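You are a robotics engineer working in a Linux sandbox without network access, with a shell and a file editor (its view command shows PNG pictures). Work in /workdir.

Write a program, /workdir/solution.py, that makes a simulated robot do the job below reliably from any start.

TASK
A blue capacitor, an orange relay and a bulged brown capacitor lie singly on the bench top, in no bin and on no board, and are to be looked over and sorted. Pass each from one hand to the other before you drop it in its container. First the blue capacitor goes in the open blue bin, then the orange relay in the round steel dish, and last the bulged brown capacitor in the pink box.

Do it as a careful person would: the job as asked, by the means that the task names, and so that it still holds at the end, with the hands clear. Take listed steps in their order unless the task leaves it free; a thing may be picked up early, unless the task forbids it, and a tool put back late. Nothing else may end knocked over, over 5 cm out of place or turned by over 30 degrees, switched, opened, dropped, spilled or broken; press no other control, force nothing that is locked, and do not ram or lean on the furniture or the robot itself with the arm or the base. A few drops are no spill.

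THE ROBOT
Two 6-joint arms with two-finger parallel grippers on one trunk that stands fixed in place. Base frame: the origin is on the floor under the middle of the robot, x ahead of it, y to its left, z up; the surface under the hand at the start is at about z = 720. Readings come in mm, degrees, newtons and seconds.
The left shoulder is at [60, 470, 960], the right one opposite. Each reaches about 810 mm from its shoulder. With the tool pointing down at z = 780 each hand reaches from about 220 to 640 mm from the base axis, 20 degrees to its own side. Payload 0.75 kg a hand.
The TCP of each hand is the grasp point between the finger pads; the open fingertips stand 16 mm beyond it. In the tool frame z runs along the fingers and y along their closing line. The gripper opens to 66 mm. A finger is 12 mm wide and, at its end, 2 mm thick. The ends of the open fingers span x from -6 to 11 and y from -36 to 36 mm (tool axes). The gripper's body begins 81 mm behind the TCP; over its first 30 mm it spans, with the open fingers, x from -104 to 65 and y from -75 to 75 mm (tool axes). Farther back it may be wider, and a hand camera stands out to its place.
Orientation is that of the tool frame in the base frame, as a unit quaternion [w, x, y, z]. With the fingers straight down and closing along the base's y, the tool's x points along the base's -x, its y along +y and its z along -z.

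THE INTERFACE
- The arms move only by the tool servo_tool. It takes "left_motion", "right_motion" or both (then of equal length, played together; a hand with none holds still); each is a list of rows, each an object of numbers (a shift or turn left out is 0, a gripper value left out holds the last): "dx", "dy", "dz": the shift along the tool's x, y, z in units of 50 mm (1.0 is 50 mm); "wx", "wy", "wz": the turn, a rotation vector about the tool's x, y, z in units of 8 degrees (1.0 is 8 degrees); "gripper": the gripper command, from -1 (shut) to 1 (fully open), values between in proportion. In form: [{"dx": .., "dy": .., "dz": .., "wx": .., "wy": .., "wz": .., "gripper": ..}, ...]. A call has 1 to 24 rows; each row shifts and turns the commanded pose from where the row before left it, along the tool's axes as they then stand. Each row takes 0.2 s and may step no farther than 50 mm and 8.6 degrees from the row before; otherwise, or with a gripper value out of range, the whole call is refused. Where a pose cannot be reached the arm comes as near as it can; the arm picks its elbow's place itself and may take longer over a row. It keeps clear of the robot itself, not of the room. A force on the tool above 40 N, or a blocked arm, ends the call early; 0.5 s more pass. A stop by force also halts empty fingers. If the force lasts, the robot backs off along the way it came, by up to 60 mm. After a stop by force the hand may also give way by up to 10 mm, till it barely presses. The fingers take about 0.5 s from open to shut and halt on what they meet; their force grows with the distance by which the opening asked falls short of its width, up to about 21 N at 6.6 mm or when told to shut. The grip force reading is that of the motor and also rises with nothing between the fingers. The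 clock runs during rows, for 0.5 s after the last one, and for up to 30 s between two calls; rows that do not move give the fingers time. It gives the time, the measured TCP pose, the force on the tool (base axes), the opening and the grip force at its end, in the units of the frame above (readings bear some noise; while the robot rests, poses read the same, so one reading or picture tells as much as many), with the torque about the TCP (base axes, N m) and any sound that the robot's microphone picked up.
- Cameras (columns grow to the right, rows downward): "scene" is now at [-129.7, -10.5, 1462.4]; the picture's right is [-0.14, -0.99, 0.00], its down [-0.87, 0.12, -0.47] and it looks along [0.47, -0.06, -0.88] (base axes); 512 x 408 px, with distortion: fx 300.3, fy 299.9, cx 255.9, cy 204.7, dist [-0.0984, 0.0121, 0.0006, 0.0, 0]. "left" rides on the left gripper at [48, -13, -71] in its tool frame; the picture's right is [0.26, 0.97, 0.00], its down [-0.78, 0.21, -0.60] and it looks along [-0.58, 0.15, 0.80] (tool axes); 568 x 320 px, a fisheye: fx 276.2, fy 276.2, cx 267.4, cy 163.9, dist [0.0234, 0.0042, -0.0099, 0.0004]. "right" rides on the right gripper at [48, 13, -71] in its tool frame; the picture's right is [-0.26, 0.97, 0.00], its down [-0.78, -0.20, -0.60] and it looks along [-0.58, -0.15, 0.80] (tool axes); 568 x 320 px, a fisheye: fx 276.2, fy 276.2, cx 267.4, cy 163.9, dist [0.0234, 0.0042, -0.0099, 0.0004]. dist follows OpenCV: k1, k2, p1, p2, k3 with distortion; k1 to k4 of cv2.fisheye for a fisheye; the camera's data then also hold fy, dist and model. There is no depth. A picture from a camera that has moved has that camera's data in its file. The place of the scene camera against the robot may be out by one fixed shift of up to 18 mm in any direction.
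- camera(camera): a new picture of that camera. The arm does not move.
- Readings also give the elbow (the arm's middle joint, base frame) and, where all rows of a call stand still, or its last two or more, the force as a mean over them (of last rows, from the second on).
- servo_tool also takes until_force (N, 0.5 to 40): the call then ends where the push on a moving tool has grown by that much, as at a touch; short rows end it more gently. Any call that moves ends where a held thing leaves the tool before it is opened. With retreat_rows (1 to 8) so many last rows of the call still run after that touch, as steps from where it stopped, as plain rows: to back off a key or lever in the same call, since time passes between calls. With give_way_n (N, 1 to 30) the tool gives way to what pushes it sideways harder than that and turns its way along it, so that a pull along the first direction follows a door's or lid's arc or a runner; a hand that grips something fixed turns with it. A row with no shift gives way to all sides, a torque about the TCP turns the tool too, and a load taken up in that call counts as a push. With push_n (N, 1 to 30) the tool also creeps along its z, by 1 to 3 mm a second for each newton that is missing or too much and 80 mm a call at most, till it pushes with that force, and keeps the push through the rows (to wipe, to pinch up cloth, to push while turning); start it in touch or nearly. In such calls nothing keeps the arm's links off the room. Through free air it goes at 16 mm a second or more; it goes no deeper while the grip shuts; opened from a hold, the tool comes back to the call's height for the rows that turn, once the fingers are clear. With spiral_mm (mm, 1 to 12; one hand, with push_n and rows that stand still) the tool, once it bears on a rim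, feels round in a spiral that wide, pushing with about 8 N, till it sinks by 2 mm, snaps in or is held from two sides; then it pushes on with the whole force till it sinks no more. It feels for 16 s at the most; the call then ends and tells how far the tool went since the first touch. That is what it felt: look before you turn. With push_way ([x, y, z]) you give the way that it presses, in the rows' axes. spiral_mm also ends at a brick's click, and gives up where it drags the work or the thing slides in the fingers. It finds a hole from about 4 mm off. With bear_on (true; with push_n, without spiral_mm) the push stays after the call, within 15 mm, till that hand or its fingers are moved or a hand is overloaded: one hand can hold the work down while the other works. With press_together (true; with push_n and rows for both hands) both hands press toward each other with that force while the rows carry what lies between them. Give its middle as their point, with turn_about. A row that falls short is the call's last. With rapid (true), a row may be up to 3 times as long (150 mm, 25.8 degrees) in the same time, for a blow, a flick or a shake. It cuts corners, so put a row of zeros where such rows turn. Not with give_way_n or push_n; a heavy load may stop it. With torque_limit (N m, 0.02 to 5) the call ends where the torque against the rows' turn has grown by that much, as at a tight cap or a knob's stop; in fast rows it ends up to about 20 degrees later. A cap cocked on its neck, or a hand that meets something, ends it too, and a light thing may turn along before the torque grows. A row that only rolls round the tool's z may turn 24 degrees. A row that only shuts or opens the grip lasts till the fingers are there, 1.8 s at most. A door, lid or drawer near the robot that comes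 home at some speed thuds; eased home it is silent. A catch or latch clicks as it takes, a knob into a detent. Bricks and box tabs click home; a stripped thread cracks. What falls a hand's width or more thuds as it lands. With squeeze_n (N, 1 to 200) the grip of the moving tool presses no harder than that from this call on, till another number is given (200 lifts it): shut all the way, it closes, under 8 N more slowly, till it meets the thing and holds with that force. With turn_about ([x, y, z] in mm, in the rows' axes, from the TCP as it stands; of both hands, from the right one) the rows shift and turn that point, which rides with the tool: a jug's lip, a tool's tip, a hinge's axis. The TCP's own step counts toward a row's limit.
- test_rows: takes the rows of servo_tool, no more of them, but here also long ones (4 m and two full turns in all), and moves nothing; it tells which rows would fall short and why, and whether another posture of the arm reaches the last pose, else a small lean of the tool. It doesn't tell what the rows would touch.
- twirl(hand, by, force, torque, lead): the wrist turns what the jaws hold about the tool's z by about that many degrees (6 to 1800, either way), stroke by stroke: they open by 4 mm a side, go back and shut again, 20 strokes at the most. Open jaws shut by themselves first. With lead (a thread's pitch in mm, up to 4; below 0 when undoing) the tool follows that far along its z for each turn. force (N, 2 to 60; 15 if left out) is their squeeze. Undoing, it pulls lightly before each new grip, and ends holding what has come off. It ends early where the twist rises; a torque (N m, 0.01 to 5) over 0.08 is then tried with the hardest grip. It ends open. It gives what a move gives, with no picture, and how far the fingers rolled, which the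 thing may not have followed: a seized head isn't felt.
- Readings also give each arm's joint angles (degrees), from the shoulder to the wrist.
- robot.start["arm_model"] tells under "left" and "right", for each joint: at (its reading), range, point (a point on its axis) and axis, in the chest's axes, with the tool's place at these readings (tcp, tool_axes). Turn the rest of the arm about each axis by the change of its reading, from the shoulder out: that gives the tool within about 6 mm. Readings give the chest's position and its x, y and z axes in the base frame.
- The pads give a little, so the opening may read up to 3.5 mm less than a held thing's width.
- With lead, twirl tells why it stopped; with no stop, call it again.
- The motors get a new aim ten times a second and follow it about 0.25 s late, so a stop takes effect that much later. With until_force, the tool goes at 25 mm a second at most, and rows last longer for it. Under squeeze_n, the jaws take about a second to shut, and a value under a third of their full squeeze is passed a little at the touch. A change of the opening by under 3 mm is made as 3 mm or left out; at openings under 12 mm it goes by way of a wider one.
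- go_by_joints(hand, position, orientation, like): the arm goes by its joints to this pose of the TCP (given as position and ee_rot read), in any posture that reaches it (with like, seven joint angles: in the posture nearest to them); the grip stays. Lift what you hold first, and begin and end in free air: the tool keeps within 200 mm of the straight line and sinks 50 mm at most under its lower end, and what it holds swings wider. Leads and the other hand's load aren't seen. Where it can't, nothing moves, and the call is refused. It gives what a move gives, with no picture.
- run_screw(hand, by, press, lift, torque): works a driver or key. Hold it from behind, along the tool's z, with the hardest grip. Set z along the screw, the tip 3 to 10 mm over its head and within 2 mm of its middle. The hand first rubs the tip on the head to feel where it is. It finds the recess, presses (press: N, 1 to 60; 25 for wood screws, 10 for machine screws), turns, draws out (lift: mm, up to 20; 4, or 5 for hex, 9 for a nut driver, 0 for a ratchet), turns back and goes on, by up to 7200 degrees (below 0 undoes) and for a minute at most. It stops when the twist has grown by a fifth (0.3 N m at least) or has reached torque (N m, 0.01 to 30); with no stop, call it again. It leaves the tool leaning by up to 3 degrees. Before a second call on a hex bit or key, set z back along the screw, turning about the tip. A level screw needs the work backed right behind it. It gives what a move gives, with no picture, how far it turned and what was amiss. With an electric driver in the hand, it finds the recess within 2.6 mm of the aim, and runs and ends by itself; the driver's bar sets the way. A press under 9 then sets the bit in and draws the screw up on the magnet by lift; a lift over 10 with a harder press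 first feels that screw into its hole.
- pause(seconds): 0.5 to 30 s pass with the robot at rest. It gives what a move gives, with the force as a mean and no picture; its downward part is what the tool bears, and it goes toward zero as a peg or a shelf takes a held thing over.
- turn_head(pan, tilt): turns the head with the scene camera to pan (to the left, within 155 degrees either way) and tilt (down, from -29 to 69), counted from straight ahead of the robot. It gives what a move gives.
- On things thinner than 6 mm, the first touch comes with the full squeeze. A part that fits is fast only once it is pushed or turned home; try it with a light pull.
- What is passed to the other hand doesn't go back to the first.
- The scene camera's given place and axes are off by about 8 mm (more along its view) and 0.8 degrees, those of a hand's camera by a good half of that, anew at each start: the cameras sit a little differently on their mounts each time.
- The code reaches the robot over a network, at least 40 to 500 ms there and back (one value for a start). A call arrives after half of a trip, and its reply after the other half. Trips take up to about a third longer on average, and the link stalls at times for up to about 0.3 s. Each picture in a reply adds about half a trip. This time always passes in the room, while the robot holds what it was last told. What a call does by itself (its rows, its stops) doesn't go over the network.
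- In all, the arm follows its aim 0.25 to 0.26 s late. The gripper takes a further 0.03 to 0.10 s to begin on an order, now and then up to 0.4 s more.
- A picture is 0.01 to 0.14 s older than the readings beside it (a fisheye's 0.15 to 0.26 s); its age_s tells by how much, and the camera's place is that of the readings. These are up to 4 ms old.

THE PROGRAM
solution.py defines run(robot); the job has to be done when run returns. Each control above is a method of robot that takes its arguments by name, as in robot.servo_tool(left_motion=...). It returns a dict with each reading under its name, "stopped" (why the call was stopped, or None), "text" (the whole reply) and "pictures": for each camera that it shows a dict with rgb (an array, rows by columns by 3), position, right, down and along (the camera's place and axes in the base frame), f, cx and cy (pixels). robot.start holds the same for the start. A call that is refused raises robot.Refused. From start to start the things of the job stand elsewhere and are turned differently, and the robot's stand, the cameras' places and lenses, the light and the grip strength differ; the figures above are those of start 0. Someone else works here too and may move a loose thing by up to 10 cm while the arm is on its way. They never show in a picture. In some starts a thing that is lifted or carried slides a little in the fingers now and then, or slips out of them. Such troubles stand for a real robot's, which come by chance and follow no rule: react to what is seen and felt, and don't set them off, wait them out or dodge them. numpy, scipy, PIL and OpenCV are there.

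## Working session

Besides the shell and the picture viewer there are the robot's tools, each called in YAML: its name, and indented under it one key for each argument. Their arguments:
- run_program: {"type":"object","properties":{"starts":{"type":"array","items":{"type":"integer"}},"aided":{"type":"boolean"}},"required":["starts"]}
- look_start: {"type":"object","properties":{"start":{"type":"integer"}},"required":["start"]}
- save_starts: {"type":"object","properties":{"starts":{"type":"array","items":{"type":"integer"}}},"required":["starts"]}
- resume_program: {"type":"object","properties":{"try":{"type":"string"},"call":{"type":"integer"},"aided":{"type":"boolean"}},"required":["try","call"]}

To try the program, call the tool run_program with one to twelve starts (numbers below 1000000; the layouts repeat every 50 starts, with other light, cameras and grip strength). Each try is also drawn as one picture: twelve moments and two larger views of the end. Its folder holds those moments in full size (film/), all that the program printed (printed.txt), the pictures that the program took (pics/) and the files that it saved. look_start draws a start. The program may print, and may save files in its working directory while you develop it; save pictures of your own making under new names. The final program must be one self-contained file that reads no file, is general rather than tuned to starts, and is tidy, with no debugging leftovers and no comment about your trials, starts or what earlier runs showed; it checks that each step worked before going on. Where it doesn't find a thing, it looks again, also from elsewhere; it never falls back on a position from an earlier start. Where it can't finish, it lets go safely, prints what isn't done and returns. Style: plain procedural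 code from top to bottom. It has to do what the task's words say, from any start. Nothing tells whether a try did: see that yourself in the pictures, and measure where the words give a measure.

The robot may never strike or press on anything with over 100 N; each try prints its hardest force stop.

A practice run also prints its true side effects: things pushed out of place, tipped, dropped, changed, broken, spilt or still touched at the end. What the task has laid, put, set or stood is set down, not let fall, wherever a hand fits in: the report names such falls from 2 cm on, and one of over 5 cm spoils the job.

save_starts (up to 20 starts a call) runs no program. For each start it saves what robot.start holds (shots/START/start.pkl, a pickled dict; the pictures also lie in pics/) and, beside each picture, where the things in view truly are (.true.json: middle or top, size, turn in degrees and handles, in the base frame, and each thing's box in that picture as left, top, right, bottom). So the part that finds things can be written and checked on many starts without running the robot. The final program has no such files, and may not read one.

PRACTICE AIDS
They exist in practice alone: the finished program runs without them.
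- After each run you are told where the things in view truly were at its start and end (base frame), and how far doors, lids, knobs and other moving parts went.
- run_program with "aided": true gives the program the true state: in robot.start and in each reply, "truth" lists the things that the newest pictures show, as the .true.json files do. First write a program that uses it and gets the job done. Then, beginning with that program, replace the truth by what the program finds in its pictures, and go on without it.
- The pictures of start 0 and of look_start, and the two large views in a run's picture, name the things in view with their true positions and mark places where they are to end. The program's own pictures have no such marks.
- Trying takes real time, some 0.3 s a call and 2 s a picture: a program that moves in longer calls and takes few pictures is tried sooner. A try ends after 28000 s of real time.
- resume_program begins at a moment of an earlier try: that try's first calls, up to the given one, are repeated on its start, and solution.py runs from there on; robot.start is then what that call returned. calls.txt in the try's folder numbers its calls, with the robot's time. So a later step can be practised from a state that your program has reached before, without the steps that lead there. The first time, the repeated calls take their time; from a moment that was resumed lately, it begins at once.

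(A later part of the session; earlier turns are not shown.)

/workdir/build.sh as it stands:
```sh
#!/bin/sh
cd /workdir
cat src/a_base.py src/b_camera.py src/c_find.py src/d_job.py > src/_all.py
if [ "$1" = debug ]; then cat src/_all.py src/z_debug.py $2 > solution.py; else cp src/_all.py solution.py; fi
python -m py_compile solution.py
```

```bash
cd /workdir && cat src/c_find.py
```

```text
# ---------------------------------------------------------------- finding the containers

# The rim, the turn after which it looks the same, and how much outer wall shows the container's
# own colour: the dish's only mirrors the mat.
CONTAINERS = {"blue bin": dict(rim=rectangle(210, 150), period=180, wall=50),
              "steel dish": dict(rim=circle(45.5), period=1, wall=0),
              "pink box": dict(rim=rectangle(100, 100), period=90, wall=50)}
CELL = 2.0


def rim_of(name, yaw):
    return CONTAINERS[name]["rim"] @ turn(yaw * UP)[:2, :2].T


def container_template(name, yaw, to_eye):
    """Weights for a container's silhouette on the level of its rim, and against a band round it."""
    rim = rim_of(name, yaw)
    shrink = to_eye[2] / (to_eye[2] + CONTAINERS[name]["wall"])
    corners = np.vstack([rim, to_eye[:2] + (0.93 * rim - to_eye[:2]) * shrink]) / CELL
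    half = int(np.abs(corners).max()) + 7
    inside = np.zeros((2 * half + 1, 2 * half + 1), np.uint8)
    cv2.fillConvexPoly(inside, cv2.convexHull(np.int32((corners + half) * 16)), 1, shift=4)
    band = cv2.dilate(inside, disc(11)) - inside
    return np.float32(inside / inside.sum() - band / band.sum()) / 2


def container_evidence(view, name):
    """From 1 where a pixel has a container's hue to -1 where it hasn't; shade, glare and parts tell little."""
    light = view["light"][..., 1]
    glare = light > 1.3 if name == "steel dish" else False
    telling = view["clear"] & ~(coloured(view, "blue capacitor") | coloured(view, "orange relay"))
    if name == "blue bin":
        telling &= ~view["washed_out"]
    return telling * np.where(coloured(view, name), 1 - 1.2 * glare, -np.clip(2 * light - 0.7, 0.3, 1))


def find_container(view, name):
    """The best match for a container in a view, or None. Far from its last place it has to beat all matches so far."""
    known = state["containers"].get(name)
    to_eye = (view["eye"][2] - RIM_Z) * UP
    low, high = np.clip(view["eye"][:2] + np.array([[-2], [2]]) * to_eye[2], *WORK_AREA)
    grid = level_grid(low - 120, high + 120, CELL, RIM_Z)
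    moved = np.linalg.norm(grid - known["place"], axis=-1) if known else np.zeros(grid.shape[:2])
    to_beat = np.where(moved < 130, 0.15, state["best_match"][name]) + ~in_work_area(grid)
    for place in state["ruled_out"][name]:
        to_beat += np.linalg.norm(grid - place, axis=-1) < 45
    evidence = sample(container_evidence(view, name), project(view, grid), "constant")
    evidence *= np.linalg.norm(grid - view["eye"], axis=-1) < 2 * to_eye[2]
    yaws = np.radians(np.arange(0, CONTAINERS[name]["period"], 15))
    for spread in (12, 6, 0):
        matches = []
        for yaw in yaws:
            template = container_template(name, yaw, to_eye)
            score, seen = cv2.filter2D(evidence, -1, template), cv2.filter2D(np.abs(evidence), -1, np.abs(template))
            merit = np.where(score > to_beat, 2 * score - seen - 0.0003 * np.minimum(moved, 60), -9)
            index = merit.argmax()
            matches.append((merit.flat[index], score.flat[index], seen.flat[index], index, yaw))
        merit, score, seen, index, yaw = max(matches)
        if merit == -9:
            return None
        place = grid.reshape(-1, 3)[index]
        to_eye = view["eye"] - place
        yaws = yaw + np.radians([-spread, -spread / 2, 0, spread / 2, spread] if len(yaws) > 1 else [0])
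    least = 0.05 if known and apart(place, known["place"]) < 25 else 0.1
    if score < 0.2 or score * (score / seen - 0.5) < least:
        return None
    doubt = 0.08 * np.linalg.norm(to_eye) + 80 * max(0, 0.6 - seen)
    return dict(place=place, yaw=yaw, score=score, doubt=doubt)


def outside_rim(name, points):
    """How far points lie outside a container's rim as seen from above; less than zero inside it."""
    known = state["containers"][name]
    rim = rim_of(name, known["yaw"])
    middles = (rim + np.roll(rim, 1, 0)) / 2
    return ((points[..., :2] - known["place"][:2]) @ unit(middles).T - np.linalg.norm(middles, axis=1)).max(-1)


def container_at(place):
    return next((name for name in state["containers"] if outside_rim(name, place) < 0), None)


# ---------------------------------------------------------------- finding the parts

def solid(ring, length, order, size, period, bare_end=False):
    """A part's coloured body at rest: a prism whose length and ring lie along the axes in this order.

    Its size is that of the whole part, pins and all; it looks the same after turning by its period.
    """
    count = len(ring)
    low, high = (np.c_[np.full(count, end), ring][:, np.argsort(order)] for end in (-length / 2, length / 2))
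    following = np.roll(np.arange(count), -1)
    edges, faces = [], []
    for k, n in enumerate(following):
        edges += [(low[k], low[n]), (high[k], high[n]), (low[n], high[n])]
        faces += [(k, count), (k, count + 1), (k, n)]
    middles = np.vstack([(low + high + low[following] + high[following]) / 4, low.mean(0), high.mean(0)])
    corners = np.vstack([low, high])
    return dict(size=np.array(size, float), corners=corners * size / np.ptp(corners, axis=0), period=period,
                edges=np.array(edges), faces=np.array(faces), middles=middles,
                coloured=np.r_[np.ones(count + 1, bool), not bare_end])


# The ways in which each part can rest, the likeliest first; and the mix of red, green and blue that
# is strong on it, with the range of that strength on the bench.
CAPACITOR = (solid(circle(8.9), 23.7, (0, 1, 2), (28, 18, 18), 180),
             solid(circle(8.9), 23.7, (2, 0, 1), (18, 18, 28), 1))
BULGED = (solid(circle(8.8), 22.5, (0, 1, 2), (28, 18, 18), 360, bare_end=True),
          solid(circle(8.8), 22.5, (2, 0, 1), (18, 18, 28), 1))
RELAY = (solid(rectangle(29, 15), 19.4, (0, 1, 2), (24, 29, 15), 360, bare_end=True),
         solid(rectangle(29, 15), 19.4, (2, 1, 0), (15, 29, 24), 180),
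         solid(rectangle(29, 15), 19.4, (0, 2, 1), (24, 15, 29), 360, bare_end=True))
PARTS = {"blue capacitor": dict(rests=CAPACITOR, mix=(-1, 1, 0), strength=(0.12, 1.0), striped=True),
         "orange relay": dict(rests=RELAY, mix=(1, 0, -1.24), strength=(0.6, 3.0), striped=False),
         "brown capacitor": dict(rests=BULGED, mix=(1, 0, -1.24), strength=(0.1, 0.6), striped=True)}
WAYS = circle(1, 36)


def patches(view, name, distance, striped=False, strict=False):
    """The patches with a part's hue: with its white stripe if striped, without shade and mirror images if strict.

    Each has a convex outline, the directions in which a finger or the picture's edge cuts that short,
    the strength of its colour and an image that is about 1 on it.
    """
    strength = view["light"] @ np.float32(PARTS[name]["mix"])
    scale = view["f"] / distance
    faintest, window = (0.65, 50) if strict else (0.33, 16)
    seeds = np.where(coloured(view, name) & view["free"] & (strength > 0.06), strength, np.float32(0))
    seeds = cv2.morphologyEx(seeds, cv2.MORPH_OPEN, np.ones((2, 2)))
    seeds = np.uint8(seeds > faintest * cv2.dilate(seeds, np.ones((int(window * scale) + 1,) * 2)))
    gap = disc((11 if PARTS[name]["striped"] else 2) * scale)
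    count, labels, stats, _ = cv2.connectedComponentsWithStats(cv2.morphologyEx(seeds, cv2.MORPH_CLOSE, gap))
    for label in range(1, count):
        core = seeds * (labels == label)
        if not (25 < stats[label, cv2.CC_STAT_AREA] / scale ** 2 < 2000 and core.any()):
            continue
        level = np.percentile(strength[core > 0], 60)
        image = np.clip(strength / level, -0.5, 1)
        near = cv2.dilate(core, disc(5))
        if striped:
            possible = ((near > 0) | (view["red"] < 0.22)) & ~coloured(view, "blue bin")
            near = cv2.dilate(core, disc(18 * scale)) * possible
            pale = view["light"][..., 0] / np.percentile(view["light"][..., 0][near > 0], 60)
            image = np.maximum(image, np.clip((pale - 1.15) / 0.25, 0, 1)) * near
            image = cv2.morphologyEx(image, cv2.MORPH_CLOSE, disc(2 + 2 * scale))
        pieces = cv2.connectedComponents(near * view["free"] * (image > faintest))[1]
        shares = np.bincount(pieces[core > 0], minlength=pieces.max() + 1) / core.sum()
        body = cv2.findNonZero(np.uint8((shares[pieces] > 0.08) & (pieces > 0)))
        if body is not None:
            hull = cv2.convexHull(body)[:, 0]
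            farthest = hull[(hull @ WAYS.T).argmax(0)]
            cut = ~view["inner"][farthest[:, 1], farthest[:, 0]]
            if cut.mean() < 0.7:
                yield dict(hull=hull.astype(float), cut=cut, level=level, image=image, strict=strict)


def middle_of(patch):
    return (patch["hull"].min(0) + patch["hull"].max(0)) / 2


def changed(part, change):
    return dict(part, place=part["place"] + change[:3], axes=turn(np.radians(change[3:])) @ part["axes"])


def end_for_end(part):
    """A part's axes, and those of the part turned end for end if it then looks different."""
    return [part["axes"] @ turn(np.radians(flip) * UP) for flip in range(0, part["shape"]["period"], 180)]


def part_pixels(view, part, points):
    return project(view, part["place"] + points @ part["axes"].T)


def bounding_edges(view, part):
    """The edges round the coloured faces that a view shows of a part, and the middle of the face inside each."""
    shape = part["shape"]
    eye = part["axes"].T @ (view["eye"] - part["place"])
    shown = (shape["coloured"] & (((eye - shape["middles"]) * shape["middles"]).sum(1) > 0))[shape["faces"]]
    bounding = shown.sum(1) == 1
    return shape["edges"][bounding], shape["middles"][shape["faces"][bounding][shown[bounding]]]


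def hull_misfit(view, part, patch):
    """How much farther the part's colour should reach than a patch does, in each direction."""
    corners = bounding_edges(view, part)[0].reshape(-1, 3)
    pixels = part_pixels(view, part, np.vstack([corners, np.zeros(3)]))
    misfit = (pixels @ WAYS.T).max(0) - (patch["hull"] @ WAYS.T).max(0)
    return np.where(patch["cut"] & (misfit > 0), 0.25 * misfit, misfit)


def outline(view, part):
    """Points round a part's colour, in its own frame, and the way out in the picture at each."""
    points = []
    for (start, end), middle in zip(*bounding_edges(view, part)):
        count = max(1, round(np.linalg.norm(end - start) / 1.5))
        for share in (np.arange(count) + 0.5) / count:
            point = start + share * (end - start)
            points.append((point, point + 0.01 * (end - start), point + 0.01 * (middle - point)))
    points = np.reshape(points, (-1, 3, 3))
    pixels, ahead, inside = np.moveaxis(part_pixels(view, part, points), 1, 0)
    outward = unit(ahead - pixels)[:, ::-1] * [1, -1]
    return points[:, 0], -outward * np.sign(((inside - pixels) * outward).sum(1))[:, None]


def fit_part(view, part, patch, doubt):
    """Moves a part onto a patch, then onto the edges there; doubt is how far it may be off (mm, degrees)."""
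    doubt = np.array(doubt, float)
    change = least_squares(lambda c: np.r_[hull_misfit(view, changed(part, c), patch), 3 * c / doubt],
                           np.zeros(6), x_scale=doubt).x

    def pixels(c):
        return part_pixels(view, changed(part, c), points)

    scale = view["f"] / np.linalg.norm(part["place"] + change[:3] - view["eye"])
    coarse = max(1, 0.6 * scale)
    for reach in (3 * coarse, 2 * coarse):
        points, outward = outline(view, changed(part, change))
        edge, found = nearest_edges(patch["image"], pixels(change), outward, reach, 0.12)
        change = least_squares(lambda c: np.r_[((pixels(c) - edge) * outward).sum(1)[found], 2 * c / doubt],
                               change, loss="cauchy", f_scale=0.35 * reach, x_scale=doubt).x
    fitted = changed(part, change)
    close = found & (np.abs(((pixels(change) - edge) * outward).sum(1)) < 1.5 * coarse)
    misfit = np.sqrt(np.mean(hull_misfit(view, fitted, patch) ** 2))
    return dict(fitted, share=close.sum() / max(1, len(close)), misfit=misfit / scale)


def fit_resting(view, shape, patch, near, floor):
    """Fits of a part that rests on a level in one way, near a place, at the turns that suit the patch.

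    A part that looks a little too large or too small may leave that level in the fit, and is put back on it after.
    """
    height = floor + shape["size"][2] / 2

    def on_floor(place):
        return view["eye"] + (place - view["eye"]) * (height - view["eye"][2]) / (place[2] - view["eye"][2])

    def width_misfit(part):
        misfit = hull_misfit(view, part, patch)
        return np.linalg.norm(misfit + np.roll(misfit, len(WAYS) // 2))

    yaws = np.radians(np.arange(0, shape["period"], 10))
    best = min((dict(shape=shape, place=on_floor(near), axes=turn(yaw * UP)) for yaw in yaws), key=width_misfit)
    doubt = 20, 20, 1, 2, 2, min(20, shape["period"] / 5)
    fits = [fit_part(view, dict(best, axes=axes), patch, doubt) for axes in end_for_end(best)]
    return [dict(fit, place=on_floor(fit["place"])) for fit in fits if abs(fit["place"][2] - height) < 22]


def lies_on(view, place, container):
    """Whether the mat, or that container, shows round a place, as it doesn't round the parts on a circuit board."""
    ground = view["mat"] if container is None else view["clear"] & (coloured(view, container) | view["washed_out"])
    least = {None: 0.4, "steel dish": 0.1}.get(container, 0.55)
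    pixels = project(view, at_height(place, BENCH_Z) + np.c_[circle(30), np.zeros(32)])
    return sample(ground, pixels, "constant").sum() > least * sample(view["clear"], pixels, "constant").sum()


def find_part(view, name, enough=0.2):
    """The likeliest sight of a part that rests on the mat or, once it has been lifted, in a container; or None.

    The quality that is enough for a sight at the part's last place may be set lower than elsewhere.
    """
    least, most = PARTS[name]["strength"]
    distance, lifted = view["eye"][2] - BENCH_Z, name in state["lifted"]
    sights = []
    for patch in [*patches(view, name, distance, PARTS[name]["striped"]), *patches(view, name, distance, strict=True)]:
        place = on_level(view, middle_of(patch), BENCH_Z + 9)
        if place is None or not least < patch["level"] < most:
            continue
        within = container_at(place)
        as_before = within is None and name in state["parts"] and apart(place, state["parts"][name]["place"]) < 20
        if not (as_before or (lifted if within else in_work_area(place)) and lies_on(view, place, within)):
            continue
        for rank, shape in enumerate(PARTS[name]["rests"]):
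            unlikely = (rank > 0) * (0.25 if lifted else 0.6) + 0.2 * patch["strict"] + apart(place, MIDDLE) / 600
            for sight in fit_resting(view, shape, patch, place, FLOOR_Z if within else BENCH_Z):
                quality = sight["share"] - sight["misfit"] / 4
                if quality > (enough if as_before else -0.2 if (name, within) in JOBS else 0.2):
                    sights.append(dict(sight, quality=quality, score=quality - unlikely))
    return max(sights, key=lambda sight: sight["score"], default=None)


def seen_again(view, name, enough):
    """Remembers a new sight of a part; tells whether there is one, or at least the part's hue at its last place."""
    sight = find_part(view, name, enough)
    if sight:
        state["parts"][name] = sight
        return True
    middle = state["parts"][name]["place"] + level_grid((-6.0, -6.0), (7.0, 7.0), 2, 4.0)
    return sample(coloured(view, name), project(view, middle)).mean() > 0.3


def find_held(view, name, expected, doubt):
    """A part in the other hand, which may have pivoted and lie off its expected place by twice the doubt, or None."""
    distance = np.linalg.norm(expected["place"] - view["eye"])
    pixel = project(view, expected["place"])
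    turns = [turn(np.radians(pivot) * UP) @ axes for pivot in (-15, 0, 15) for axes in end_for_end(expected)]
    sights = [fit_part(view, dict(expected, axes=axes), patch, (doubt, doubt, doubt, 3, 8, 5))
              for patch in patches(view, name, distance) for axes in turns
              if np.linalg.norm(middle_of(patch) - pixel) < 2 * doubt * view["f"] / distance]

    def offset(sight):
        return np.linalg.norm(sight["place"] - expected["place"]) / doubt

    sights = [sight for sight in sights if sight["misfit"] < 3.5 and offset(sight) < 2]
    return min(sights, key=lambda sight: sight["misfit"] + 0.1 * offset(sight), default=None)


def note_things(view):
    """Remembers all that a view shows, unless a better sight of it agrees; gives the names."""
    names = []
    for name in CONTAINERS:
        sight, known = find_container(view, name), state["containers"].get(name)
        if sight:
            names.append(name)
            state["best_match"][name] = max(state["best_match"][name], sight["score"])
            agrees = known and apart(sight["place"], known["place"]) <= sight["doubt"]
            if not (agrees and known["doubt"] <= 0.7 * sight["doubt"]):
                state["containers"][name] = sight
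    for name in PARTS:
        sight = find_part(view, name)
        if sight:
            names.append(name)
            state["parts"][name] = sight
    return names
```

```bash
cd /workdir && cat src/d_job.py
```

```text
# ---------------------------------------------------------------- looking round

def above(tip, axes, height):
    """The pose drawn back along the fingers, slantwise so that the camera keeps the place well in view."""
    return tip + axes @ [0.2 * height, 0, -height], axes


def pose_over(hand, place, distance):
    """A pose that shows a place this far beyond the fingertips, clear of what they hold, or None out of reach."""
    aside = 0.33 * distance - 17 if state["held"] is None else 0.19 * distance - 29
    for axes in leaning_outward(hand, place):
        tip = place + axes @ [aside, 0, -distance]
        if reachable(hand, tip, axes) and tip[2] > TRAVEL_Z - 15:
            return tip, axes
    return None


def close_views(hand, thing):
    """Poses to look from at the place where a thing was last seen."""
    if thing is None:
        return []
    outward = unit(at_height(thing["place"] - state["shoulder"][hand], 0))
    poses = [pose_over(hand, thing["place"] + shift * outward, distance)
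             for shift, distance in ((0, 110), (0, 210), (70, 210), (-70, 210))]
    return [pose for pose in poses if pose]


def wide_views(hand):
    """Poses to look from all over this hand's side of the bench."""
    side = SIDE[hand]
    poses = [(np.array([x, side * y, SURVEY_Z]), facing(-side * np.radians(angle)))
             for x, y, angle in ((250, 110, 0), (365, 170, 0), (250, -20, 0), (330, 200, 90), (300, 330, 0),
                                 (420, 40, 0), (280, 40, 90))]
    return [pose for pose in poses if reachable(hand, *pose)]


def look_from(hand, poses, name):
    """Looks from one pose after another until a thing is seen; tells whether it was."""
    park(OTHER[hand])
    for pose in poses:
        travel(hand, *pose)
        if name in note_things(look(hand)):
            return True
    return False


def search(name, hands):
    """Looks for a thing where it was last seen, then everywhere."""
    known = state["parts"].get(name)
    return any(look_from(hand, close_views(hand, known) + wide_views(hand), name) for hand in hands)


def nearest_hand(place, hands):
    return min(hands, key=lambda hand: apart(place, state["shoulder"][hand]))


def locate(container, hands):
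    """Finds a container and makes sure of it from close by; a place where it doesn't show from there is ruled out."""
    for _ in range(5):
        if container not in state["containers"] and not search(container, hands):
            break
        known = state["containers"][container]
        hand = nearest_hand(known["place"], hands)
        if not look_from(hand, close_views(hand, known), container):
            state["ruled_out"][container].append(state["containers"].pop(container)["place"])
            state["best_match"][container] = 0.0
        elif apart(state["containers"][container]["place"], known["place"]) < 130:
            return True
    return False


# ---------------------------------------------------------------- picking up

def hand_points(width):
    """Points on the fingers, between them, on the camera and on the front of the gripper's body, in the tool frame."""
    gap = np.array([level_grid((TIP[0], -width / 2), (TIP[0] + 1, width / 2), 3, z) for z in (TIP[2], -10.0)])
    camera = level_grid((30.0, -25.0), (69.0, 26.0), 12.5, -58.0)
    bar = level_grid((-30.0, -75.0), (31.0, 76.0), 15, -81.0)
    mount = level_grid((-104.0, -30.0), (-30.0, 31.0), 15, -81.0)
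    return np.vstack([points.reshape(-1, 3) for points in (finger_points(width), gap, camera, bar, mount)])


def room_round(points, name):
    """The least gap from these points to the containers, the other parts and the robot's own platform."""
    gaps = [np.hypot(np.maximum(points[:, 0] - PLATFORM[0], 0), np.maximum(points[:, 2] - PLATFORM[1], 0)) - 2]
    inset = 5 + 0.1 * np.maximum(RIM_Z - points[:, 2], 0)    # of the middle of a wall, which slopes inward
    for container in state["containers"]:
        gaps.append(np.hypot(outside_rim(container, points) + inset, np.maximum(points[:, 2] - RIM_Z + 5, 0)) - 5)
    for other, part in state["parts"].items():
        if other != name:
            gaps.append(np.linalg.norm(points - part["place"], axis=1) - 17)
    return np.min(gaps)


def width_along(part, direction):
    return np.ptp(part["shape"]["corners"] @ (direction @ part["axes"]))


def yaw_of(part):
    return np.arctan2(part["axes"][1, 0], part["axes"][0, 0])


def grasp_pose(part, grasp):
    """The fingertips' pose for a grasp: by a side of the part, past its middle and just off what it rests on."""
    quarters = np.round((grasp["yaw"] - yaw_of(part)) / (np.pi / 2))
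    axes = facing(yaw_of(part) + quarters * np.pi / 2 + grasp["skew"]) @ turn([0, grasp["tilt"], 0])
    depth = min(part["shape"]["size"][2] / 2 - 3.3 - 5 * abs(np.sin(grasp["tilt"])), 7)
    tip = part["place"] + axes[:, 2] * depth / np.cos(grasp["tilt"])
    return at_height(tip, max(tip[2], BENCH_Z)), axes


def room_for(name, grasp, tip, axes):
    """The least gap round the open hand, at a pose and on its way down to it."""
    points = (hand_points(grasp["width"] + grasp["spare"]) - TIP) @ axes.T
    return min(room_round(above(tip, axes, height)[0] + points, name) for height in (0, 25, 45))


def grasps(hand, name, skews):
    """The grasps, so many degrees off square, that are within reach and keep clear of everything else."""
    part = state["parts"][name]
    now, now_axes = tool_pose(hand)
    for quarter, skew, tilt in product(range(4), np.radians(skews), np.radians(range(-36, 31, 6))):
        grasp = dict(yaw=yaw_of(part) + quarter * np.pi / 2, skew=skew, tilt=tilt)
        tip, axes = grasp_pose(part, grasp)
        if not (reachable(hand, tip, axes) and reachable(hand, *above(tip, axes, 100))):
            continue
        lined_up = (apart(above(tip, axes, HOVER)[0], now) < 18
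                    and np.linalg.norm(turn_between(now_axes, axes)) < np.radians(15))
        awkward = 9 * abs(tilt) + 20 * abs(skew) + 3 * (quarter % 2) + 0.5 * abs(posture(hand, tip, axes)[5])
        for spare in (18, 11):
            grasp = dict(grasp, width=width_along(part, axes[:, 1]), spare=spare, lined_up=lined_up)
            room = room_for(name, grasp, tip, axes)
            if room > -2:
                yield dict(grasp, cost=awkward + 0.4 * (18 - spare) - min(room, 14) - 5 * lined_up)


def choose_grasp(hand, name):
    return min(grasps(hand, name, (-20, -10, 0, 10, 20)), key=lambda grasp: grasp["cost"], default=None)


def ease(hand, name, place):
    """How well a hand could get at a part that lay here."""
    return min(room_round(place[None], name), 70) - max(0, apart(place, state["shoulder"][hand]) - 520)


def choose_nudge(hand, name, picker):
    """A grasp whose open fingers can slide the part along their closing line to where it is easier to pick."""
    part = state["parts"][name]
    nudges = []
    for grasp in grasps(hand, name, (-30, -15, 0, 15, 30, 44)):
        tip, axes = grasp_pose(part, grasp)
        for way in np.outer((-60, -30, 30, 60), axes[:, 1]):
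            gain = ease(picker, name, part["place"] + way) - ease(picker, name, part["place"])
            if gain > 8 and reachable(hand, tip + way, axes):
                nudges.append(dict(grasp, way=way, cost=grasp["cost"] - 0.4 * gain))
    for grasp in sorted(nudges, key=lambda grasp: grasp["cost"]):
        tip, axes = grasp_pose(part, grasp)
        if all(room_for(name, grasp, tip + share * grasp["way"], axes) > -2 for share in (1, 0.75, 0.5, 0.25)):
            return grasp
    return None


def hover(hand, name, choose):
    """Hangs the hand over a part, lined up for a grasp that a look from there bears out; gives that grasp."""
    seen = False
    for _ in range(7):
        grasp = choose(hand, name)
        if grasp is None or seen and grasp["lined_up"]:
            return grasp
        travel(hand, *above(*grasp_pose(state["parts"][name], grasp), HOVER))
        view = look(hand)
        seen = name in note_things(view) or seen_again(view, name, -0.2)
        if not (seen or search(name, [hand])):
            break
    return None


def descend(hand, name, grasp):
    """Lowers the open fingers round a part in steps, looking at each whether it is still where it was."""
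    tip, axes = grasp_pose(state["parts"][name], grasp)
    for height, leeway in ((50, 12), (19, 8)):
        if not settle(hand, *above(tip, axes, height), within=2.5, stride=15.0, tries=3):
            return False
        if not seen_again(look(hand), name, min(0.2, state["parts"][name].get("quality", 0) - 0.3)):
            return False
        part = state["parts"][name]
        if apart(grasp_pose(part, grasp)[0], tip) > leeway or width_along(part, axes[:, 1]) > grasp["width"] + 8:
            return False
        tip, axes = grasp_pose(part, grasp)
    return lower(hand, tip, axes)


def lower(hand, tip, axes):
    """Goes down to a pose, but eases off if the fingers touch down just short of it."""
    goal = tip
    for attempt in range(3):
        if not move(hand, goal, axes, stride=10.0):
            return False
        reached = tool_pose(hand)[0]
        if state["reading"][hand + "_wrist_force"][2] > 14:
            move(hand, at_height(tip, reached[2] + 1), axes)
            break
        goal = at_height(tip, max(tip[2], reached[2] - 1.5))
        if np.linalg.norm(reached - goal) < 2.2 and (attempt or reached[2] < tip[2] + 3):
            break
    return apart(reached, tip) < 5 and reached[2] < tip[2] + 12


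def note_held(hand, part):
    """Remembers how a part sits in the fingers that have just centred and squared it."""
    tip, axes = tool_pose(hand)
    own_axes = axes.T @ part["axes"]
    gripped = np.abs(own_axes[1]).argmax()
    squaring = turn(np.cross(own_axes[:, gripped] * np.sign(own_axes[1, gripped]), [0, 1, 0]))
    place = axes.T @ (part["place"] - tip) * [1, 0, 1]
    state["held"] = dict(hand=hand, shape=part["shape"], place=place, axes=squaring @ own_axes)


def held_part(hand):
    tip, axes = tool_pose(hand)
    held = state["held"]
    return dict(held, place=tip + axes @ held["place"], axes=axes @ held["axes"])


def straddle(hand, name, choose):
    """Gets the open fingers down on either side of a part; gives the grasp, or None."""
    park(OTHER[hand])
    for _ in range(4):
        grasp = hover(hand, name, choose)
        if grasp is None:
            return None
        grip(hand, grasp["width"] + grasp["spare"])
        if descend(hand, name, grasp):
            return grasp
        withdraw(hand)
    return None


def withdraw(hand):
    rise(hand)
    grip(hand, WIDE)


def pick(hand, name):
    """Picks a part up; gives the grasp, or None."""
    grasp = straddle(hand, name, choose_grasp)
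    if grasp is None:
        return None
    part = state["parts"][name]
    width = part["shape"]["size"][np.abs(tool_pose(hand)[1][:, 1] @ part["axes"]).argmax()]
    grip(hand, 0)
    if holding(hand) and abs(opening(hand) + 1.5 - width) < 7:
        note_held(hand, part)
        state["lifted"].add(name)
        rise(hand)
        return grasp if holding(hand) else None
    grip(hand, grasp["width"] + grasp["spare"])
    withdraw(hand)
    return None


def nudge(picker, name):
    """Slides a part, without taking hold of it, toward where a hand can pick it up."""
    choose = partial(choose_nudge, picker=picker)
    hand = OTHER[picker] if choose(OTHER[picker], name) else picker
    grasp = straddle(hand, name, choose)
    if grasp:
        tip, axes = grasp_pose(state["parts"][name], grasp)
        move(hand, tip + grasp["way"] + 5 * UP, axes, stride=6.0)
        move(hand, tool_pose(hand)[0] - 4 * unit(grasp["way"]), axes)
        state["parts"][name]["place"] = state["parts"][name]["place"] + grasp["way"]
        withdraw(hand)


# ---------------------------------------------------------------- passing

def passing_axes(giver, tilt, swivel):
    """The two hands' axes face to face, dipping a little, with the fingers crossed and the taker's camera below."""
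    frames = []
    for hand in (giver, OTHER[giver]):
        along = turn([SIDE[hand] * np.radians(12), 0, 0]) @ [0, -SIDE[hand], 0]
        closing = -SIDE[hand] * UP if hand == giver else [SIDE[hand], 0, 0]
        frames.append(turn(swivel * UP) @ tool_axes(along, np.array(closing)))
    return frames[0] @ turn([0, tilt, 0]), frames[1]


def free_spot(name, near):
    """A place on the mat, close to this one, that is well away from the containers and the other parts."""
    spots = (near + level_grid((0.0, -60.0), (41.0, 61.0), 20, 0.0)).reshape(-1, 3)
    spots = [spot for spot in spots if container_at(spot) is None] or [near]
    return max(spots, key=lambda spot: min(room_round(spot[None], name), 60) - 0.3 * apart(spot, near))


def hand_over(giver, name, grasp):
    """Passes the held part to the other hand, which feels its way in by its camera."""
    taker = OTHER[giver]
    middle = at_height(free_spot(name, MIDDLE), PASSING_Z)
    for swivel in np.radians([0, 10, -10, 20, -20, 30, -30]):
        giver_axes, axes = passing_axes(giver, grasp["tilt"], swivel)
        approach = middle, middle - 120 * axes[:, 2]
        if reachable(giver, middle, giver_axes) and all(reachable(taker, tip, axes) for tip in approach):
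            break
    else:
        return False
    move(taker, middle - 150 * axes[:, 2] + 40 * UP, axes)
    move(giver, middle + 25 * UP, giver_axes)
    if not (holding(giver) and settle(giver, middle, giver_axes, within=5)):
        return False
    for _ in range(3):
        part = reach_in(taker, name, axes)
        if part:
            grip(taker, 0)
            if holding(taker) and abs(opening(taker) + 2 - width_along(part, axes[:, 1])) < 8:
                note_held(taker, part)
                grip(giver, WIDE)
                draw_back(giver)
                return True
            grip(taker, WIDE)
        draw_back(taker)
        if not holding(giver):
            break
    return False


def reach_in(taker, name, axes):
    """Brings the open fingers round the part in the other hand; gives that part as last seen, or None."""
    part = expected = held_part(OTHER[taker])
    for back, doubt in ((90, 40), (45, 12), (20, 8)):
        if not (settle(taker, *above(part["place"], axes, back), within=3) and holding(OTHER[taker])):
            return None
        part = find_held(look(taker), name, dict(expected, place=part["place"]), doubt)
        if part is None:
            return None
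    arrived = settle(taker, part["place"] + 11 * axes[:, 2], axes, stride=12.0, tries=3)
    return part if arrived and holding(OTHER[taker]) else None


def draw_back(hand):
    tip, axes = tool_pose(hand)
    move(hand, tip - 80 * axes[:, 2], axes)


# ---------------------------------------------------------------- putting down

def placing_pose(hand, place, floor, swivel=0.0):
    """The pose that holds the part just above a floor, with the fingers centred over this place at rim height.

    A hand that has to lean far to get there stays higher, to keep off the rim.
    """
    held = state["held"]
    for axes in leaning_outward(hand, place, swivel):
        below = width_along(held, axes[2]) / 2 - axes[2] @ held["place"]
        tip_z = floor + 6 + max(below, 0) + max(0, 120 * (0.92 + axes[2, 2]))
        tip = at_height(place, RIM_Z - 10) + axes[:, 2] * (tip_z - RIM_Z + 10) / axes[2, 2]
        if reachable(hand, tip, axes) and reachable(hand, tip - 100 * axes[:, 2], axes):
            return tip, axes
    return None


def just_over(tip, axes):
    """The pose drawn back along the fingers until they and their load clear a container's rim."""
    return tip + axes[:, 2] * (RIM_Z + 17 - tip[2]) / axes[2, 2], axes


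def release(hand, name, tip, axes):
    """Lowers the held part to a pose, opens the fingers just enough and draws them out."""
    arrived = lower(hand, tip, axes)
    if holding(hand):
        state["parts"][name] = held_part(hand)
        if arrived or tool_pose(hand)[0][2] < tip[2] + 10:
            grip(hand, opening(hand) + 8)
            withdraw(hand)
            state["held"] = None
            return True
    rise(hand)
    return False


def put_in(hand, name, container):
    """Carries the held part over its container, looks that it is centred there, and sets it in."""
    for attempt in range(5):
        if not (holding(hand) and locate(container, [hand])):
            return False
        place = state["containers"][container]["place"]
        pose = placing_pose(hand, place, FLOOR_Z)
        if pose is None:
            continue
        travel(hand, *just_over(*pose))
        sight = find_container(look(hand), container)
        if sight:
            state["containers"][container] = sight
            pose = placing_pose(hand, sight["place"], FLOOR_Z)
        confirmed = apart(sight["place"], place) < 15 + 5 * attempt if sight else attempt > 0
        if confirmed and pose and holding(hand):
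            settle(hand, *just_over(*pose), within=2.5, tries=3)
            if release(hand, name, *pose):
                return True
    return False


def set_down(hand, name):
    """Lays the held part on a free spot of the mat that both hands can reach."""
    park(OTHER[hand])
    travel(hand, *wide_views(hand)[0])
    note_things(look(hand))
    spots = (MIDDLE + level_grid((-40.0, -120.0), (61.0, 121.0), 20, 0.0)).reshape(-1, 3)
    poses = [placing_pose(hand, spot, BENCH_Z - 2, swivel)
             for spot in spots if container_at(spot) is None for swivel in np.radians([0, 45, 90, -45])]

    def merit(pose):
        room = room_round(pose[0] + (hand_points(45) - TIP) @ pose[1].T, name)
        return min(room, 25) - 0.05 * apart(pose[0], MIDDLE)

    if any(poses):
        tip, axes = max(filter(None, poses), key=merit)
        travel(hand, tip - 70 * axes[:, 2], axes)
        release(hand, name, tip, axes)


# ---------------------------------------------------------------- the job

def sort_part(name, container):
    """Passes a part to the hand nearer its container and sets it in; tells whether that was done."""
    if not locate(container, HANDS):
        return False
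    taker = nearest_hand(state["containers"][container]["place"], HANDS)
    giver, passed, placed = OTHER[taker], False, False
    for attempt in range(9):
        # Once it has been passed, a part that gets away is the second hand's to pick up.
        hand = taker if passed else giver
        if (attempt or name not in state["parts"]) and not search(name, (hand, OTHER[hand])):
            if placed:
                print("The %s was set in the %s, but does not show there now." % (name, container))
            return placed
        if passed and container_at(state["parts"][name]["place"]) == container:
            print("The %s is in the %s." % (name, container))
            return True
        grasp = pick(hand, name)
        if attempt and not (grasp or choose_grasp(hand, name)):
            nudge(hand, name)
        if grasp and not passed:
            passed = hand_over(giver, name, grasp)
        placed = bool(grasp) and passed and put_in(taker, name, container)
        empty_hands(name)
    return False


def empty_hands(name):
    """Sets down a part that is still held, and opens both hands."""
    for hand in HANDS:
        if state["held"] and holding(hand):
            set_down(hand, name)
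    state["held"] = None
    for hand in HANDS:
        if opening(hand) < WIDE - 5:
            withdraw(hand)


def begin(robot):
    start = robot.start
    state.update(robot=robot, reading=start, held=None, lifted=set(), parts={}, containers={}, mount={}, mat={},
                 aim={}, sag={}, shoulder={}, best_match=dict.fromkeys(CONTAINERS, 0.0),
                 ruled_out={name: [] for name in CONTAINERS})
    for hand in HANDS:
        state["shoulder"][hand] = np.add(start["chest position"], start["arm_model"][hand]["point"][1])
        state["aim"][hand] = tool_pose(hand)
        state["sag"][hand] = JOINT_SAG.copy()
        measure_mount(hand, start["pictures"][hand])
    for hand in HANDS:
        park(hand)
    for hand in HANDS:
        park(OTHER[hand])
        for pose in wide_views(hand)[:2]:
            travel(hand, *pose)
            note_things(look(hand))


def run(robot):
    begin(robot)
    jobs = list(JOBS)
    while jobs and sort_part(*jobs[0]):
        jobs.pop(0)
    for job in jobs:
        print("Not done: the %s is not known to be in the %s." % job)
    for hand in HANDS:
        park(hand)
```

```bash
cd /workdir && cat tmp/gain.py && ./build.sh debug && (timeout 500 python tmp/gain.py /workdir/src/_all.py 250 > tmp/o1.txt 2>&1 & timeout 500 python tmp/gain.py /workdir/src/_all.py 100 > tmp/o2.txt 2>&1; wait); tail -15 tmp/o1.txt tmp/o2.txt
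```

```text
# usage: gain.py file part(0/1) green  -> finds things in pictures brightened till the mat's green is at that level
import sys
src=open('/workdir/tmp/lg.py').read().split("if __name__")[0].replace('/workdir/src/_all.py',sys.argv[1]); exec(src)
import os,collections
runs=['28.117','22.57','25.72','27.103','19.28','28.113','28.119','22.50','28.111','28.112','28.114','28.115','28.116','28.118','28.120','28.121']
G=float(sys.argv[2]); T=collections.Counter(); bad=[]
for run in runs:
    L=load(run); cams=[(i,e) for i,e in enumerate(L) if e['call']=='camera' and e['args']['camera']=='left' and e['mat'].get('left') is not None and e['stack'][-1:]!=['reach_in']]
    e=cams[1][1]; v=view_of(e); b=np.exp(e['mat']['left'][1])
    near=[np.median(view_of(c)['rgb'][...,1][view_of(c)['mat']]) for _,c in cams if c['stack'][-1:]==['locate']][:1]
    gain=G/(near[0]*b)
    for i,e in cams:
        notes=[]
        for x in L[i+1:]:
            if x['call']!='note': break
            if x['name'] in('find_part','find_container') and x['result']: notes.append(x)
        if run=='28.117': notes=[dict(name='find_container',args=['blue bin'],result=dict(place=np.array([298,132,770.])))] if e['n'] in(18,20,22,24) else notes
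        if not notes: continue
        p=e['reply']['pictures']['left']; e2=dict(e,reply=dict(e['reply'],pictures={'left':dict(p,rgb=np.clip(p['rgb']*max(gain,1),0,255).astype(np.uint8))}))
        v=view_of(e2); state['best_match']=dict.fromkeys(CONTAINERS,0.2)
        for x in notes:
            name=x['args'][0]; s=globals()[x['name']](v,name); key=(name,(e['stack'][-1:] or ['begin'])[0] if name in CONTAINERS else '')
            if name in CONTAINERS and key[1] not in('locate','put_in'): continue
            d=apart(s['place'],x['result']['place']) if s else None
            r='miss' if s is None else 'ok' if d<(12 if name in CONTAINERS else 5) else 'off'
            T[key+(r,)]+=1
            if r=='off': bad.append((run,e['n'],name,round(float(d))))
for k in sorted({k[:2] for k in T}): print(k,{r:T[k+(r,)] for r in('ok','off','miss')})
print(bad)tail: option used in invalid context -- 1
```

```bash
cd /workdir && cat tmp/cs.py tmp/lg.py && python tmp/lg.py 28.117 0 60
```

```text
# usage: run name calls... -> pictures with the sight drawn
exec(open('/workdir/tmp/lg.py').read().split("if __name__")[0])
sys.path.insert(0,'/workdir/tmp'); from mont import mont
L=load(sys.argv[1]); ims=[]; name=[n for n in CONTAINERS if sys.argv[2] in n][0]
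for i,e in enumerate(L):
    if e['call']=='camera' and str(e['n']) in sys.argv[3:]:
        v=view_of(e); im=v['rgb'].copy()
        ev=container_evidence(v,name); im[ev>0.5]=im[ev>0.5]//2+np.array([0,120,0],np.uint8)
        s=next((x['result'] for x in L[i:] if x['n']==e['n'] and x['call']=='note' and x['name']=='find_container' and x['args'][0]==name),None)
        if s:
            r=rim_of(name,s['yaw']); cv2.polylines(im,[project(v,s['place']+np.c_[r,0*r[:,0]]).astype(np.int32)],True,(255,0,0),1)
        cv2.putText(im,f"{e['n']} {fmt(s)}",(20,18),0,.6,(255,255,0),2); ims.append(im)
mont(ims,'/workdir/tmp/b.png',2,1.0)
import pickle,sys,glob,numpy as np,cv2
exec(open('/workdir/src/_all.py').read()); exec(open('/workdir/tmp/crop.py').read())
np.set_printoptions(precision=1,suppress=True,linewidth=190)
def load(run):
    r,_,st=str(run).partition('.'); L=pickle.load(open(glob.glob(f'/workdir/runs/{int(r):03d}_start{st or "*"}/log.pkl')[0],'rb')); n=0
    st=L[0]['reply']; state['shoulder']={h:np.add(st['chest position'],st['arm_model'][h]['point'][1]) for h in HANDS}
    for e in L:
        if e['call'] not in('note','start'): n+=1
        e['n']=n
    return L
def reshape(p):
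    if not p: return p
    return p
def view_of(e):
    state.update(reading=e['reading'],mount=dict(e['mount']),mat=dict(e['mat']),parts={k:reshape(p) for k,p in e['parts'].items()},containers={k:{'doubt':30,**c} for k,c in e['containers'].items()},held=reshape(e['held']),lifted=e.get('lifted',set()),best_match=dict.fromkeys(CONTAINERS,0.5),ruled_out={n:[] for n in CONTAINERS})
    h=e['args']['camera']
    if state['held'] and 'hand' not in state['held']: state['held']=dict(state['held'],hand=next((x for x in HANDS if opening(x)<33),None))
    return make_view(h,e['reply']['pictures'][h])
def yawof(A): return np.degrees(np.arctan2(A[1,0],A[0,0]))
def fmt(r):
    if isinstance(r,dict):
        if 'doubt' in r: return f"{r['place'][:2]} y{np.degrees(r['yaw']):.0f} {r['score']:.2f} d{r['doubt']:.0f}"
        if 'shape' in r: return f"{r['place']} y{yawof(r['axes']):.0f} {r['shape']['size'].astype(int)} s{r.get('share',0):.2f} m{r.get('misfit',0):.1f} L{r.get('level',0):.2f}"
        if 'spare' in r: return f"y{np.degrees(r.get('yaw',0)):.0f} t{np.degrees(r['tilt']):.0f} w{r['width']:.0f}+{r['spare']} sk{np.degrees(r.get('skew',0)):.0f} c{r['cost']:.0f} {r.get('way','')}"
    return str(r)
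def show(L,a,b,only=None):
    for e in L:
        if not a<=e['n']<=b or e['call']=='start': continue
        if e['call']=='note':
            if e['name'] in('move','settle','park') and (e['result'] or e['name']=='park'): continue
            if e['name'] in('find_part','find_container') and (not e['result'] or (only and e['args'][0] not in only)): continue
            print('     ',e['name'],[x for x in e['args'] if isinstance(x,str)],fmt(e['result']))
        elif e['call']=='camera': print(e['n'],'look',e['args']['camera'],e['stack'][-1:])
        else:
            h=e['args'].get('hand') or list(e['args'])[0].split('_')[0]; state['reading']=e['reply']; rows=e['args'].get(h+'_motion',[{}])
            print(e['n'],h[0],'grip' if 'gripper' in rows[0] else len(rows),tool_pose(h)[0],'o%.1f'%opening(h),np.array(e['reply'][h+'_wrist_force']).round().astype(int),[x for x in e['stack'] if x!='move'][-2:],e['reply']['stopped'] or '')
if __name__=='__main__':
    show(load(sys.argv[1]),int(sys.argv[2]),int(sys.argv[3]),sys.argv[4:] or None)
1 l 11 [300.6 368.5 941.7] o65.9 [12 -6  2] ['park'] 
2 l 1 [300.3 370.2 940. ] o65.9 [-7  3 -2] ['park'] 
3 r 6 [ 304.7 -369.   942.4] o65.9 [12  6  1] ['park'] 
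4 r 1 [ 303.3 -369.4  941.1] o65.9 [4 0 2] ['park'] 
5 l 9 [251.7 111.5 934.8] o65.9 [-6 14 -4] [] 
6 look left []
      find_container ['blue bin'] [296.  130.2] y87 0.66 d22
      find_part ['blue capacitor'] [ 314.8 -174.8  729. ] y0 [28 18 18] s0.98 m1.5 L0.00
      find_part ['orange relay'] [ 357.3 -118.8  727.5] y29 [24 29 15] s1.00 m1.1 L0.00
      find_part ['brown capacitor'] [292.1 -62.4 729. ] y179 [28 18 18] s0.83 m1.7 L0.00
7 l 5 [360.6 168.  935.2] o65.9 [-11  11  -4] [] 
8 look left []
      find_container ['steel dish'] [ 458.  -156.5] y0 0.32 d56
      find_part ['orange relay'] [ 362.  -131.   727.5] y31 [24 29 15] s0.61 m1.5 L0.00
9 l 8 [301.4 369.4 943.7] o65.9 [12 -5  0] ['park'] 
10 l 1 [301.7 369.2 940.7] o65.9 [ 6 -3  5] ['park'] 
11 r 9 [ 250.4 -109.3  937.8] o65.9 [ -6 -14  -3] [] 
12 look right []
      find_container ['blue bin'] [296. 138.] y90 0.40 d44
      find_container ['steel dish'] [ 458. -134.] y0 0.81 d28
      find_container ['pink box'] [ 332. -332.] y78 0.43 d41
      find_part ['blue capacitor'] [ 324.  -160.5  729. ] y3 [28 18 18] s0.75 m0.5 L0.00
      find_part ['orange relay'] [ 366.  -106.6  727.5] y26 [24 29 15] s0.99 m1.5 L0.00
      find_part ['brown capacitor'] [300.1 -51.3 729. ] y-179 [28 18 18] s0.90 m1.5 L0.00
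13 r 5 [ 365.7 -169.6  935.1] o65.9 [-12 -10  -3] [] 
14 look right []
      find_container ['steel dish'] [ 458. -136.] y0 0.78 d22
      find_container ['pink box'] [ 332. -334.] y81 0.79 d24
      find_part ['orange relay'] [ 364.6 -107.9  727.5] y32 [24 29 15] s0.83 m0.8 L0.00
15 r 8 [ 298.6 -373.   934.4] o65.9 [12  6  0] ['locate', 'park'] 
16 r 1 [ 298.6 -371.8  934.5] o65.9 [ 0 -2 -7] ['locate', 'park'] 
17 l 8 [286.4 147.  884. ] o65.9 [-8 12 -1] ['sort_part', 'locate'] 
18 look left ['locate']
      find_part ['orange relay'] [ 366.  -122.9  727.5] y29 [24 29 15] s1.00 m1.3 L0.00
19 l 5 [265.9 169.3 979.4] o65.9 [ 0  0 -8] ['sort_part', 'locate'] 
20 look left ['locate']
      find_part ['orange relay'] [ 354.9 -128.5  727.5] y-149 [24 29 15] s1.00 m1.4 L0.00
21 l 3 [303.  115.4 980.7] o65.9 [-10  14  -6] ['sort_part', 'locate'] 
22 look left ['locate']
      find_container ['steel dish'] [ 448.  -157.7] y0 0.57 d37
      find_part ['orange relay'] [ 353.7 -126.7  727.5] y-149 [24 29 15] s1.00 m1.5 L0.00
23 l 6 [227.4 231.4 980.9] o65.9 [  7 -11   3] ['sort_part', 'locate'] 
24 look left ['locate']
      find_container ['steel dish'] [ 450.  -156.2] y0 0.51 d46
      find_part ['orange relay'] [ 356.9 -133.4  727.5] y-149 [24 29 15] s1.00 m1.7 L0.00
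25 l 8 [249.6 111.  932.1] o65.9 [-6 14 -2] ['locate', 'search'] 
26 look left ['search']
      find_part ['blue capacitor'] [ 313.9 -174.7  729. ] y1 [28 18 18] s1.00 m1.5 L0.00
      find_part ['orange relay'] [ 356.4 -118.4  727.5] y29 [24 29 15] s1.00 m1.0 L0.00
      find_part ['brown capacitor'] [291.2 -62.2 729. ] y178 [28 18 18] s0.75 m1.8 L0.00
27 l 5 [363.1 169.3 936.9] o65.9 [-13  11  -4] ['locate', 'search'] 
28 look left ['search']
      find_container ['steel dish'] [ 460.  -156.5] y0 0.36 d52
29 l 8 [249.5 -19.5 931.2] o65.9 [-8 22 -5] ['locate', 'search'] 
30 look left ['search']
      find_container ['steel dish'] [ 498. -106.] y0 0.51 d31
      find_container ['pink box'] [ 314. -342.] y78 0.40 d48
      find_part ['blue capacitor'] [ 309.4 -168.5  729. ] y1 [28 18 18] s1.00 m0.8 L0.00
      find_part ['brown capacitor'] [288.9 -58.4 729. ] y178 [28 18 18] s0.92 m1.7 L0.00
31 l 13 [331.7 199.  935.2] o65.9 [ 11 -12   1] ['locate', 'search'] 
32 look left ['search']
      find_container ['steel dish'] [ 460.  -159.2] y0 0.47 d46
      find_part ['blue capacitor'] [ 318.1 -197.4  729. ] y175 [28 18 18] s0.88 m1.3 L0.00
      find_part ['orange relay'] [ 362.7 -137.7  727.5] y27 [24 29 15] s1.00 m1.5 L0.00
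      find_part ['brown capacitor'] [295.4 -79.1 729. ] y-178 [28 18 18] s0.73 m2.0 L0.00
33 l 13 [301.7 331.6 937.4] o65.9 [ 9 -6  1] ['locate', 'search'] 
34 look left ['search']
35 l 13 [277.1  42.2 928. ] o65.9 [-8 19 -3] ['locate', 'search'] 
36 look left ['search']
      find_container ['steel dish'] [ 448.  -148.7] y0 0.40 d44
      find_container ['pink box'] [ 318.  -352.7] y78 0.44 d52
      find_part ['blue capacitor'] [ 311.9 -173.5  729. ] y-7 [28 18 18] s0.97 m0.9 L0.00
      find_part ['orange relay'] [ 355.7 -117.3  727.5] y-148 [24 29 15] s1.00 m1.1 L0.00
      find_part ['brown capacitor'] [291.7 -60.5 729. ] y-178 [28 18 18] s0.88 m1.6 L0.00
37 l 13 [303.3 367.8 941.8] o65.9 [10 -6  1] ['search', 'park'] 
38 l 1 [301.5 369.1 937.3] o65.9 [10 -6  2] ['search', 'park'] 
39 r 9 [ 249.7 -110.2  934.7] o65.9 [ -6 -13  -4] ['locate', 'search'] 
40 look right ['search']
      find_container ['steel dish'] [ 460. -134.] y0 0.80 d28
      find_container ['pink box'] [ 332. -332.] y78 0.41 d42
      find_part ['blue capacitor'] [ 325.2 -160.6  729. ] y2 [28 18 18] s0.81 m0.5 L0.00
      find_part ['orange relay'] [ 366.6 -106.   727.5] y32 [24 29 15] s0.99 m1.5 L0.00
      find_part ['brown capacitor'] [300.7 -51.3 729. ] y-178 [28 18 18] s0.92 m1.5 L0.00
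41 r 5 [ 365.1 -170.5  936.1] o65.9 [-12 -10  -3] ['locate', 'search'] 
42 look right ['search']
      find_container ['steel dish'] [ 458. -138.] y0 0.79 d23
      find_container ['pink box'] [ 332. -336.] y81 0.79 d24
      find_part ['orange relay'] [ 364.1 -108.6  727.5] y32 [24 29 15] s0.86 m0.7 L0.00
43 r 8 [251.2  17.4 933.3] o65.9 [ -8 -22  -5] ['locate', 'search'] 
44 look right ['search']
      find_container ['steel dish'] [ 466.  -133.5] y0 0.63 d31
      find_container ['pink box'] [ 330.  -327.5] y6 0.46 d44
      find_part ['orange relay'] [ 371.9 -106.3  727.5] y32 [24 29 15] s1.00 m1.7 L0.00
      find_part ['brown capacitor'] [305.  -51.9 729. ] y-178 [28 18 18] s0.97 m1.4 L0.00
45 r 13 [ 332.8 -196.6  937. ] o65.9 [11 12  1] ['locate', 'search'] 
46 look right ['search']
      find_container ['blue bin'] [302.  84.] y93 0.58 d33
      find_container ['steel dish'] [ 458. -136.] y0 0.68 d24
      find_part ['blue capacitor'] [ 322.2 -161.9  729. ] y1 [28 18 18] s1.00 m0.6 L0.00
      find_part ['orange relay'] [ 364.2 -106.9  727.5] y32 [24 29 15] s0.96 m1.8 L0.00
      find_part ['brown capacitor'] [298.6 -51.  729. ] y-180 [28 18 18] s0.76 m1.6 L0.00
      search ['blue bin'] True
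47 r 13 [ 299.2 -369.9  937.5] o65.9 [11  6 -1] ['locate', 'park'] 
48 r 1 [ 299.1 -370.   937.5] o65.9 [-2 -2 -3] ['locate', 'park'] 
49 l 9 [292.8 100.8 878.8] o65.9 [-8 14 -2] ['sort_part', 'locate'] 
50 look left ['locate']
      find_container ['steel dish'] [ 458.  -140.4] y0 0.34 d43
      find_part ['orange relay'] [ 362.7 -118.9  727.5] y-148 [24 29 15] s1.00 m1.0 L0.00
51 l 5 [274.  128.3 982.8] o65.9 [-1  0 -8] ['sort_part', 'locate'] 
52 look left ['locate']
      find_part ['blue capacitor'] [ 311.7 -175.8  729. ] y127 [28 18 18] s0.80 m1.9 L0.00
      find_part ['orange relay'] [ 354.1 -125.3  727.5] y-148 [24 29 15] s1.00 m1.4 L0.00
      find_part ['brown capacitor'] [290.  -67.1 729. ] y1 [28 18 18] s0.77 m1.6 L0.00
53 l 4 [311.4  69.2 978.3] o65.9 [-11  17  -6] ['sort_part', 'locate'] 
54 look left ['locate']
      find_container ['steel dish'] [ 446. -154.] y0 0.63 d34
      find_part ['orange relay'] [ 353.  -122.9  727.5] y-149 [24 29 15] s1.00 m1.5 L0.00
      find_part ['brown capacitor'] [289.2 -64.4 729. ] y179 [28 18 18] s0.84 m1.2 L0.00
55 l 6 [235.2 188.3 984.8] o65.9 [  8 -12   3] ['sort_part', 'locate'] 
56 look left ['locate']
      find_container ['steel dish'] [ 452.  -159.4] y0 0.54 d44
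      find_part ['blue capacitor'] [ 311.9 -186.3  729. ] y-5 [28 18 18] s1.00 m1.3 L0.00
      find_part ['orange relay'] [ 355.  -127.6  727.5] y-147 [24 29 15] s1.00 m1.6 L0.00
57 l 9 [251.  106.9 931.6] o65.9 [-6 12 -2] ['locate', 'search'] 
58 look left ['search']
      find_part ['blue capacitor'] [ 314.3 -174.4  729. ] y-0 [28 18 18] s0.97 m1.4 L0.00
      find_part ['orange relay'] [ 357.2 -118.2  727.5] y29 [24 29 15] s1.00 m1.2 L0.00
      find_part ['brown capacitor'] [292.4 -60.5 729. ] y5 [28 18 18] s0.82 m1.9 L0.00
59 l 5 [363.8 174.8 934.1] o65.9 [-11  11  -4] ['locate', 'search'] 
60 look left ['search']
      find_container ['steel dish'] [ 460.  -156.7] y0 0.25 d62
```

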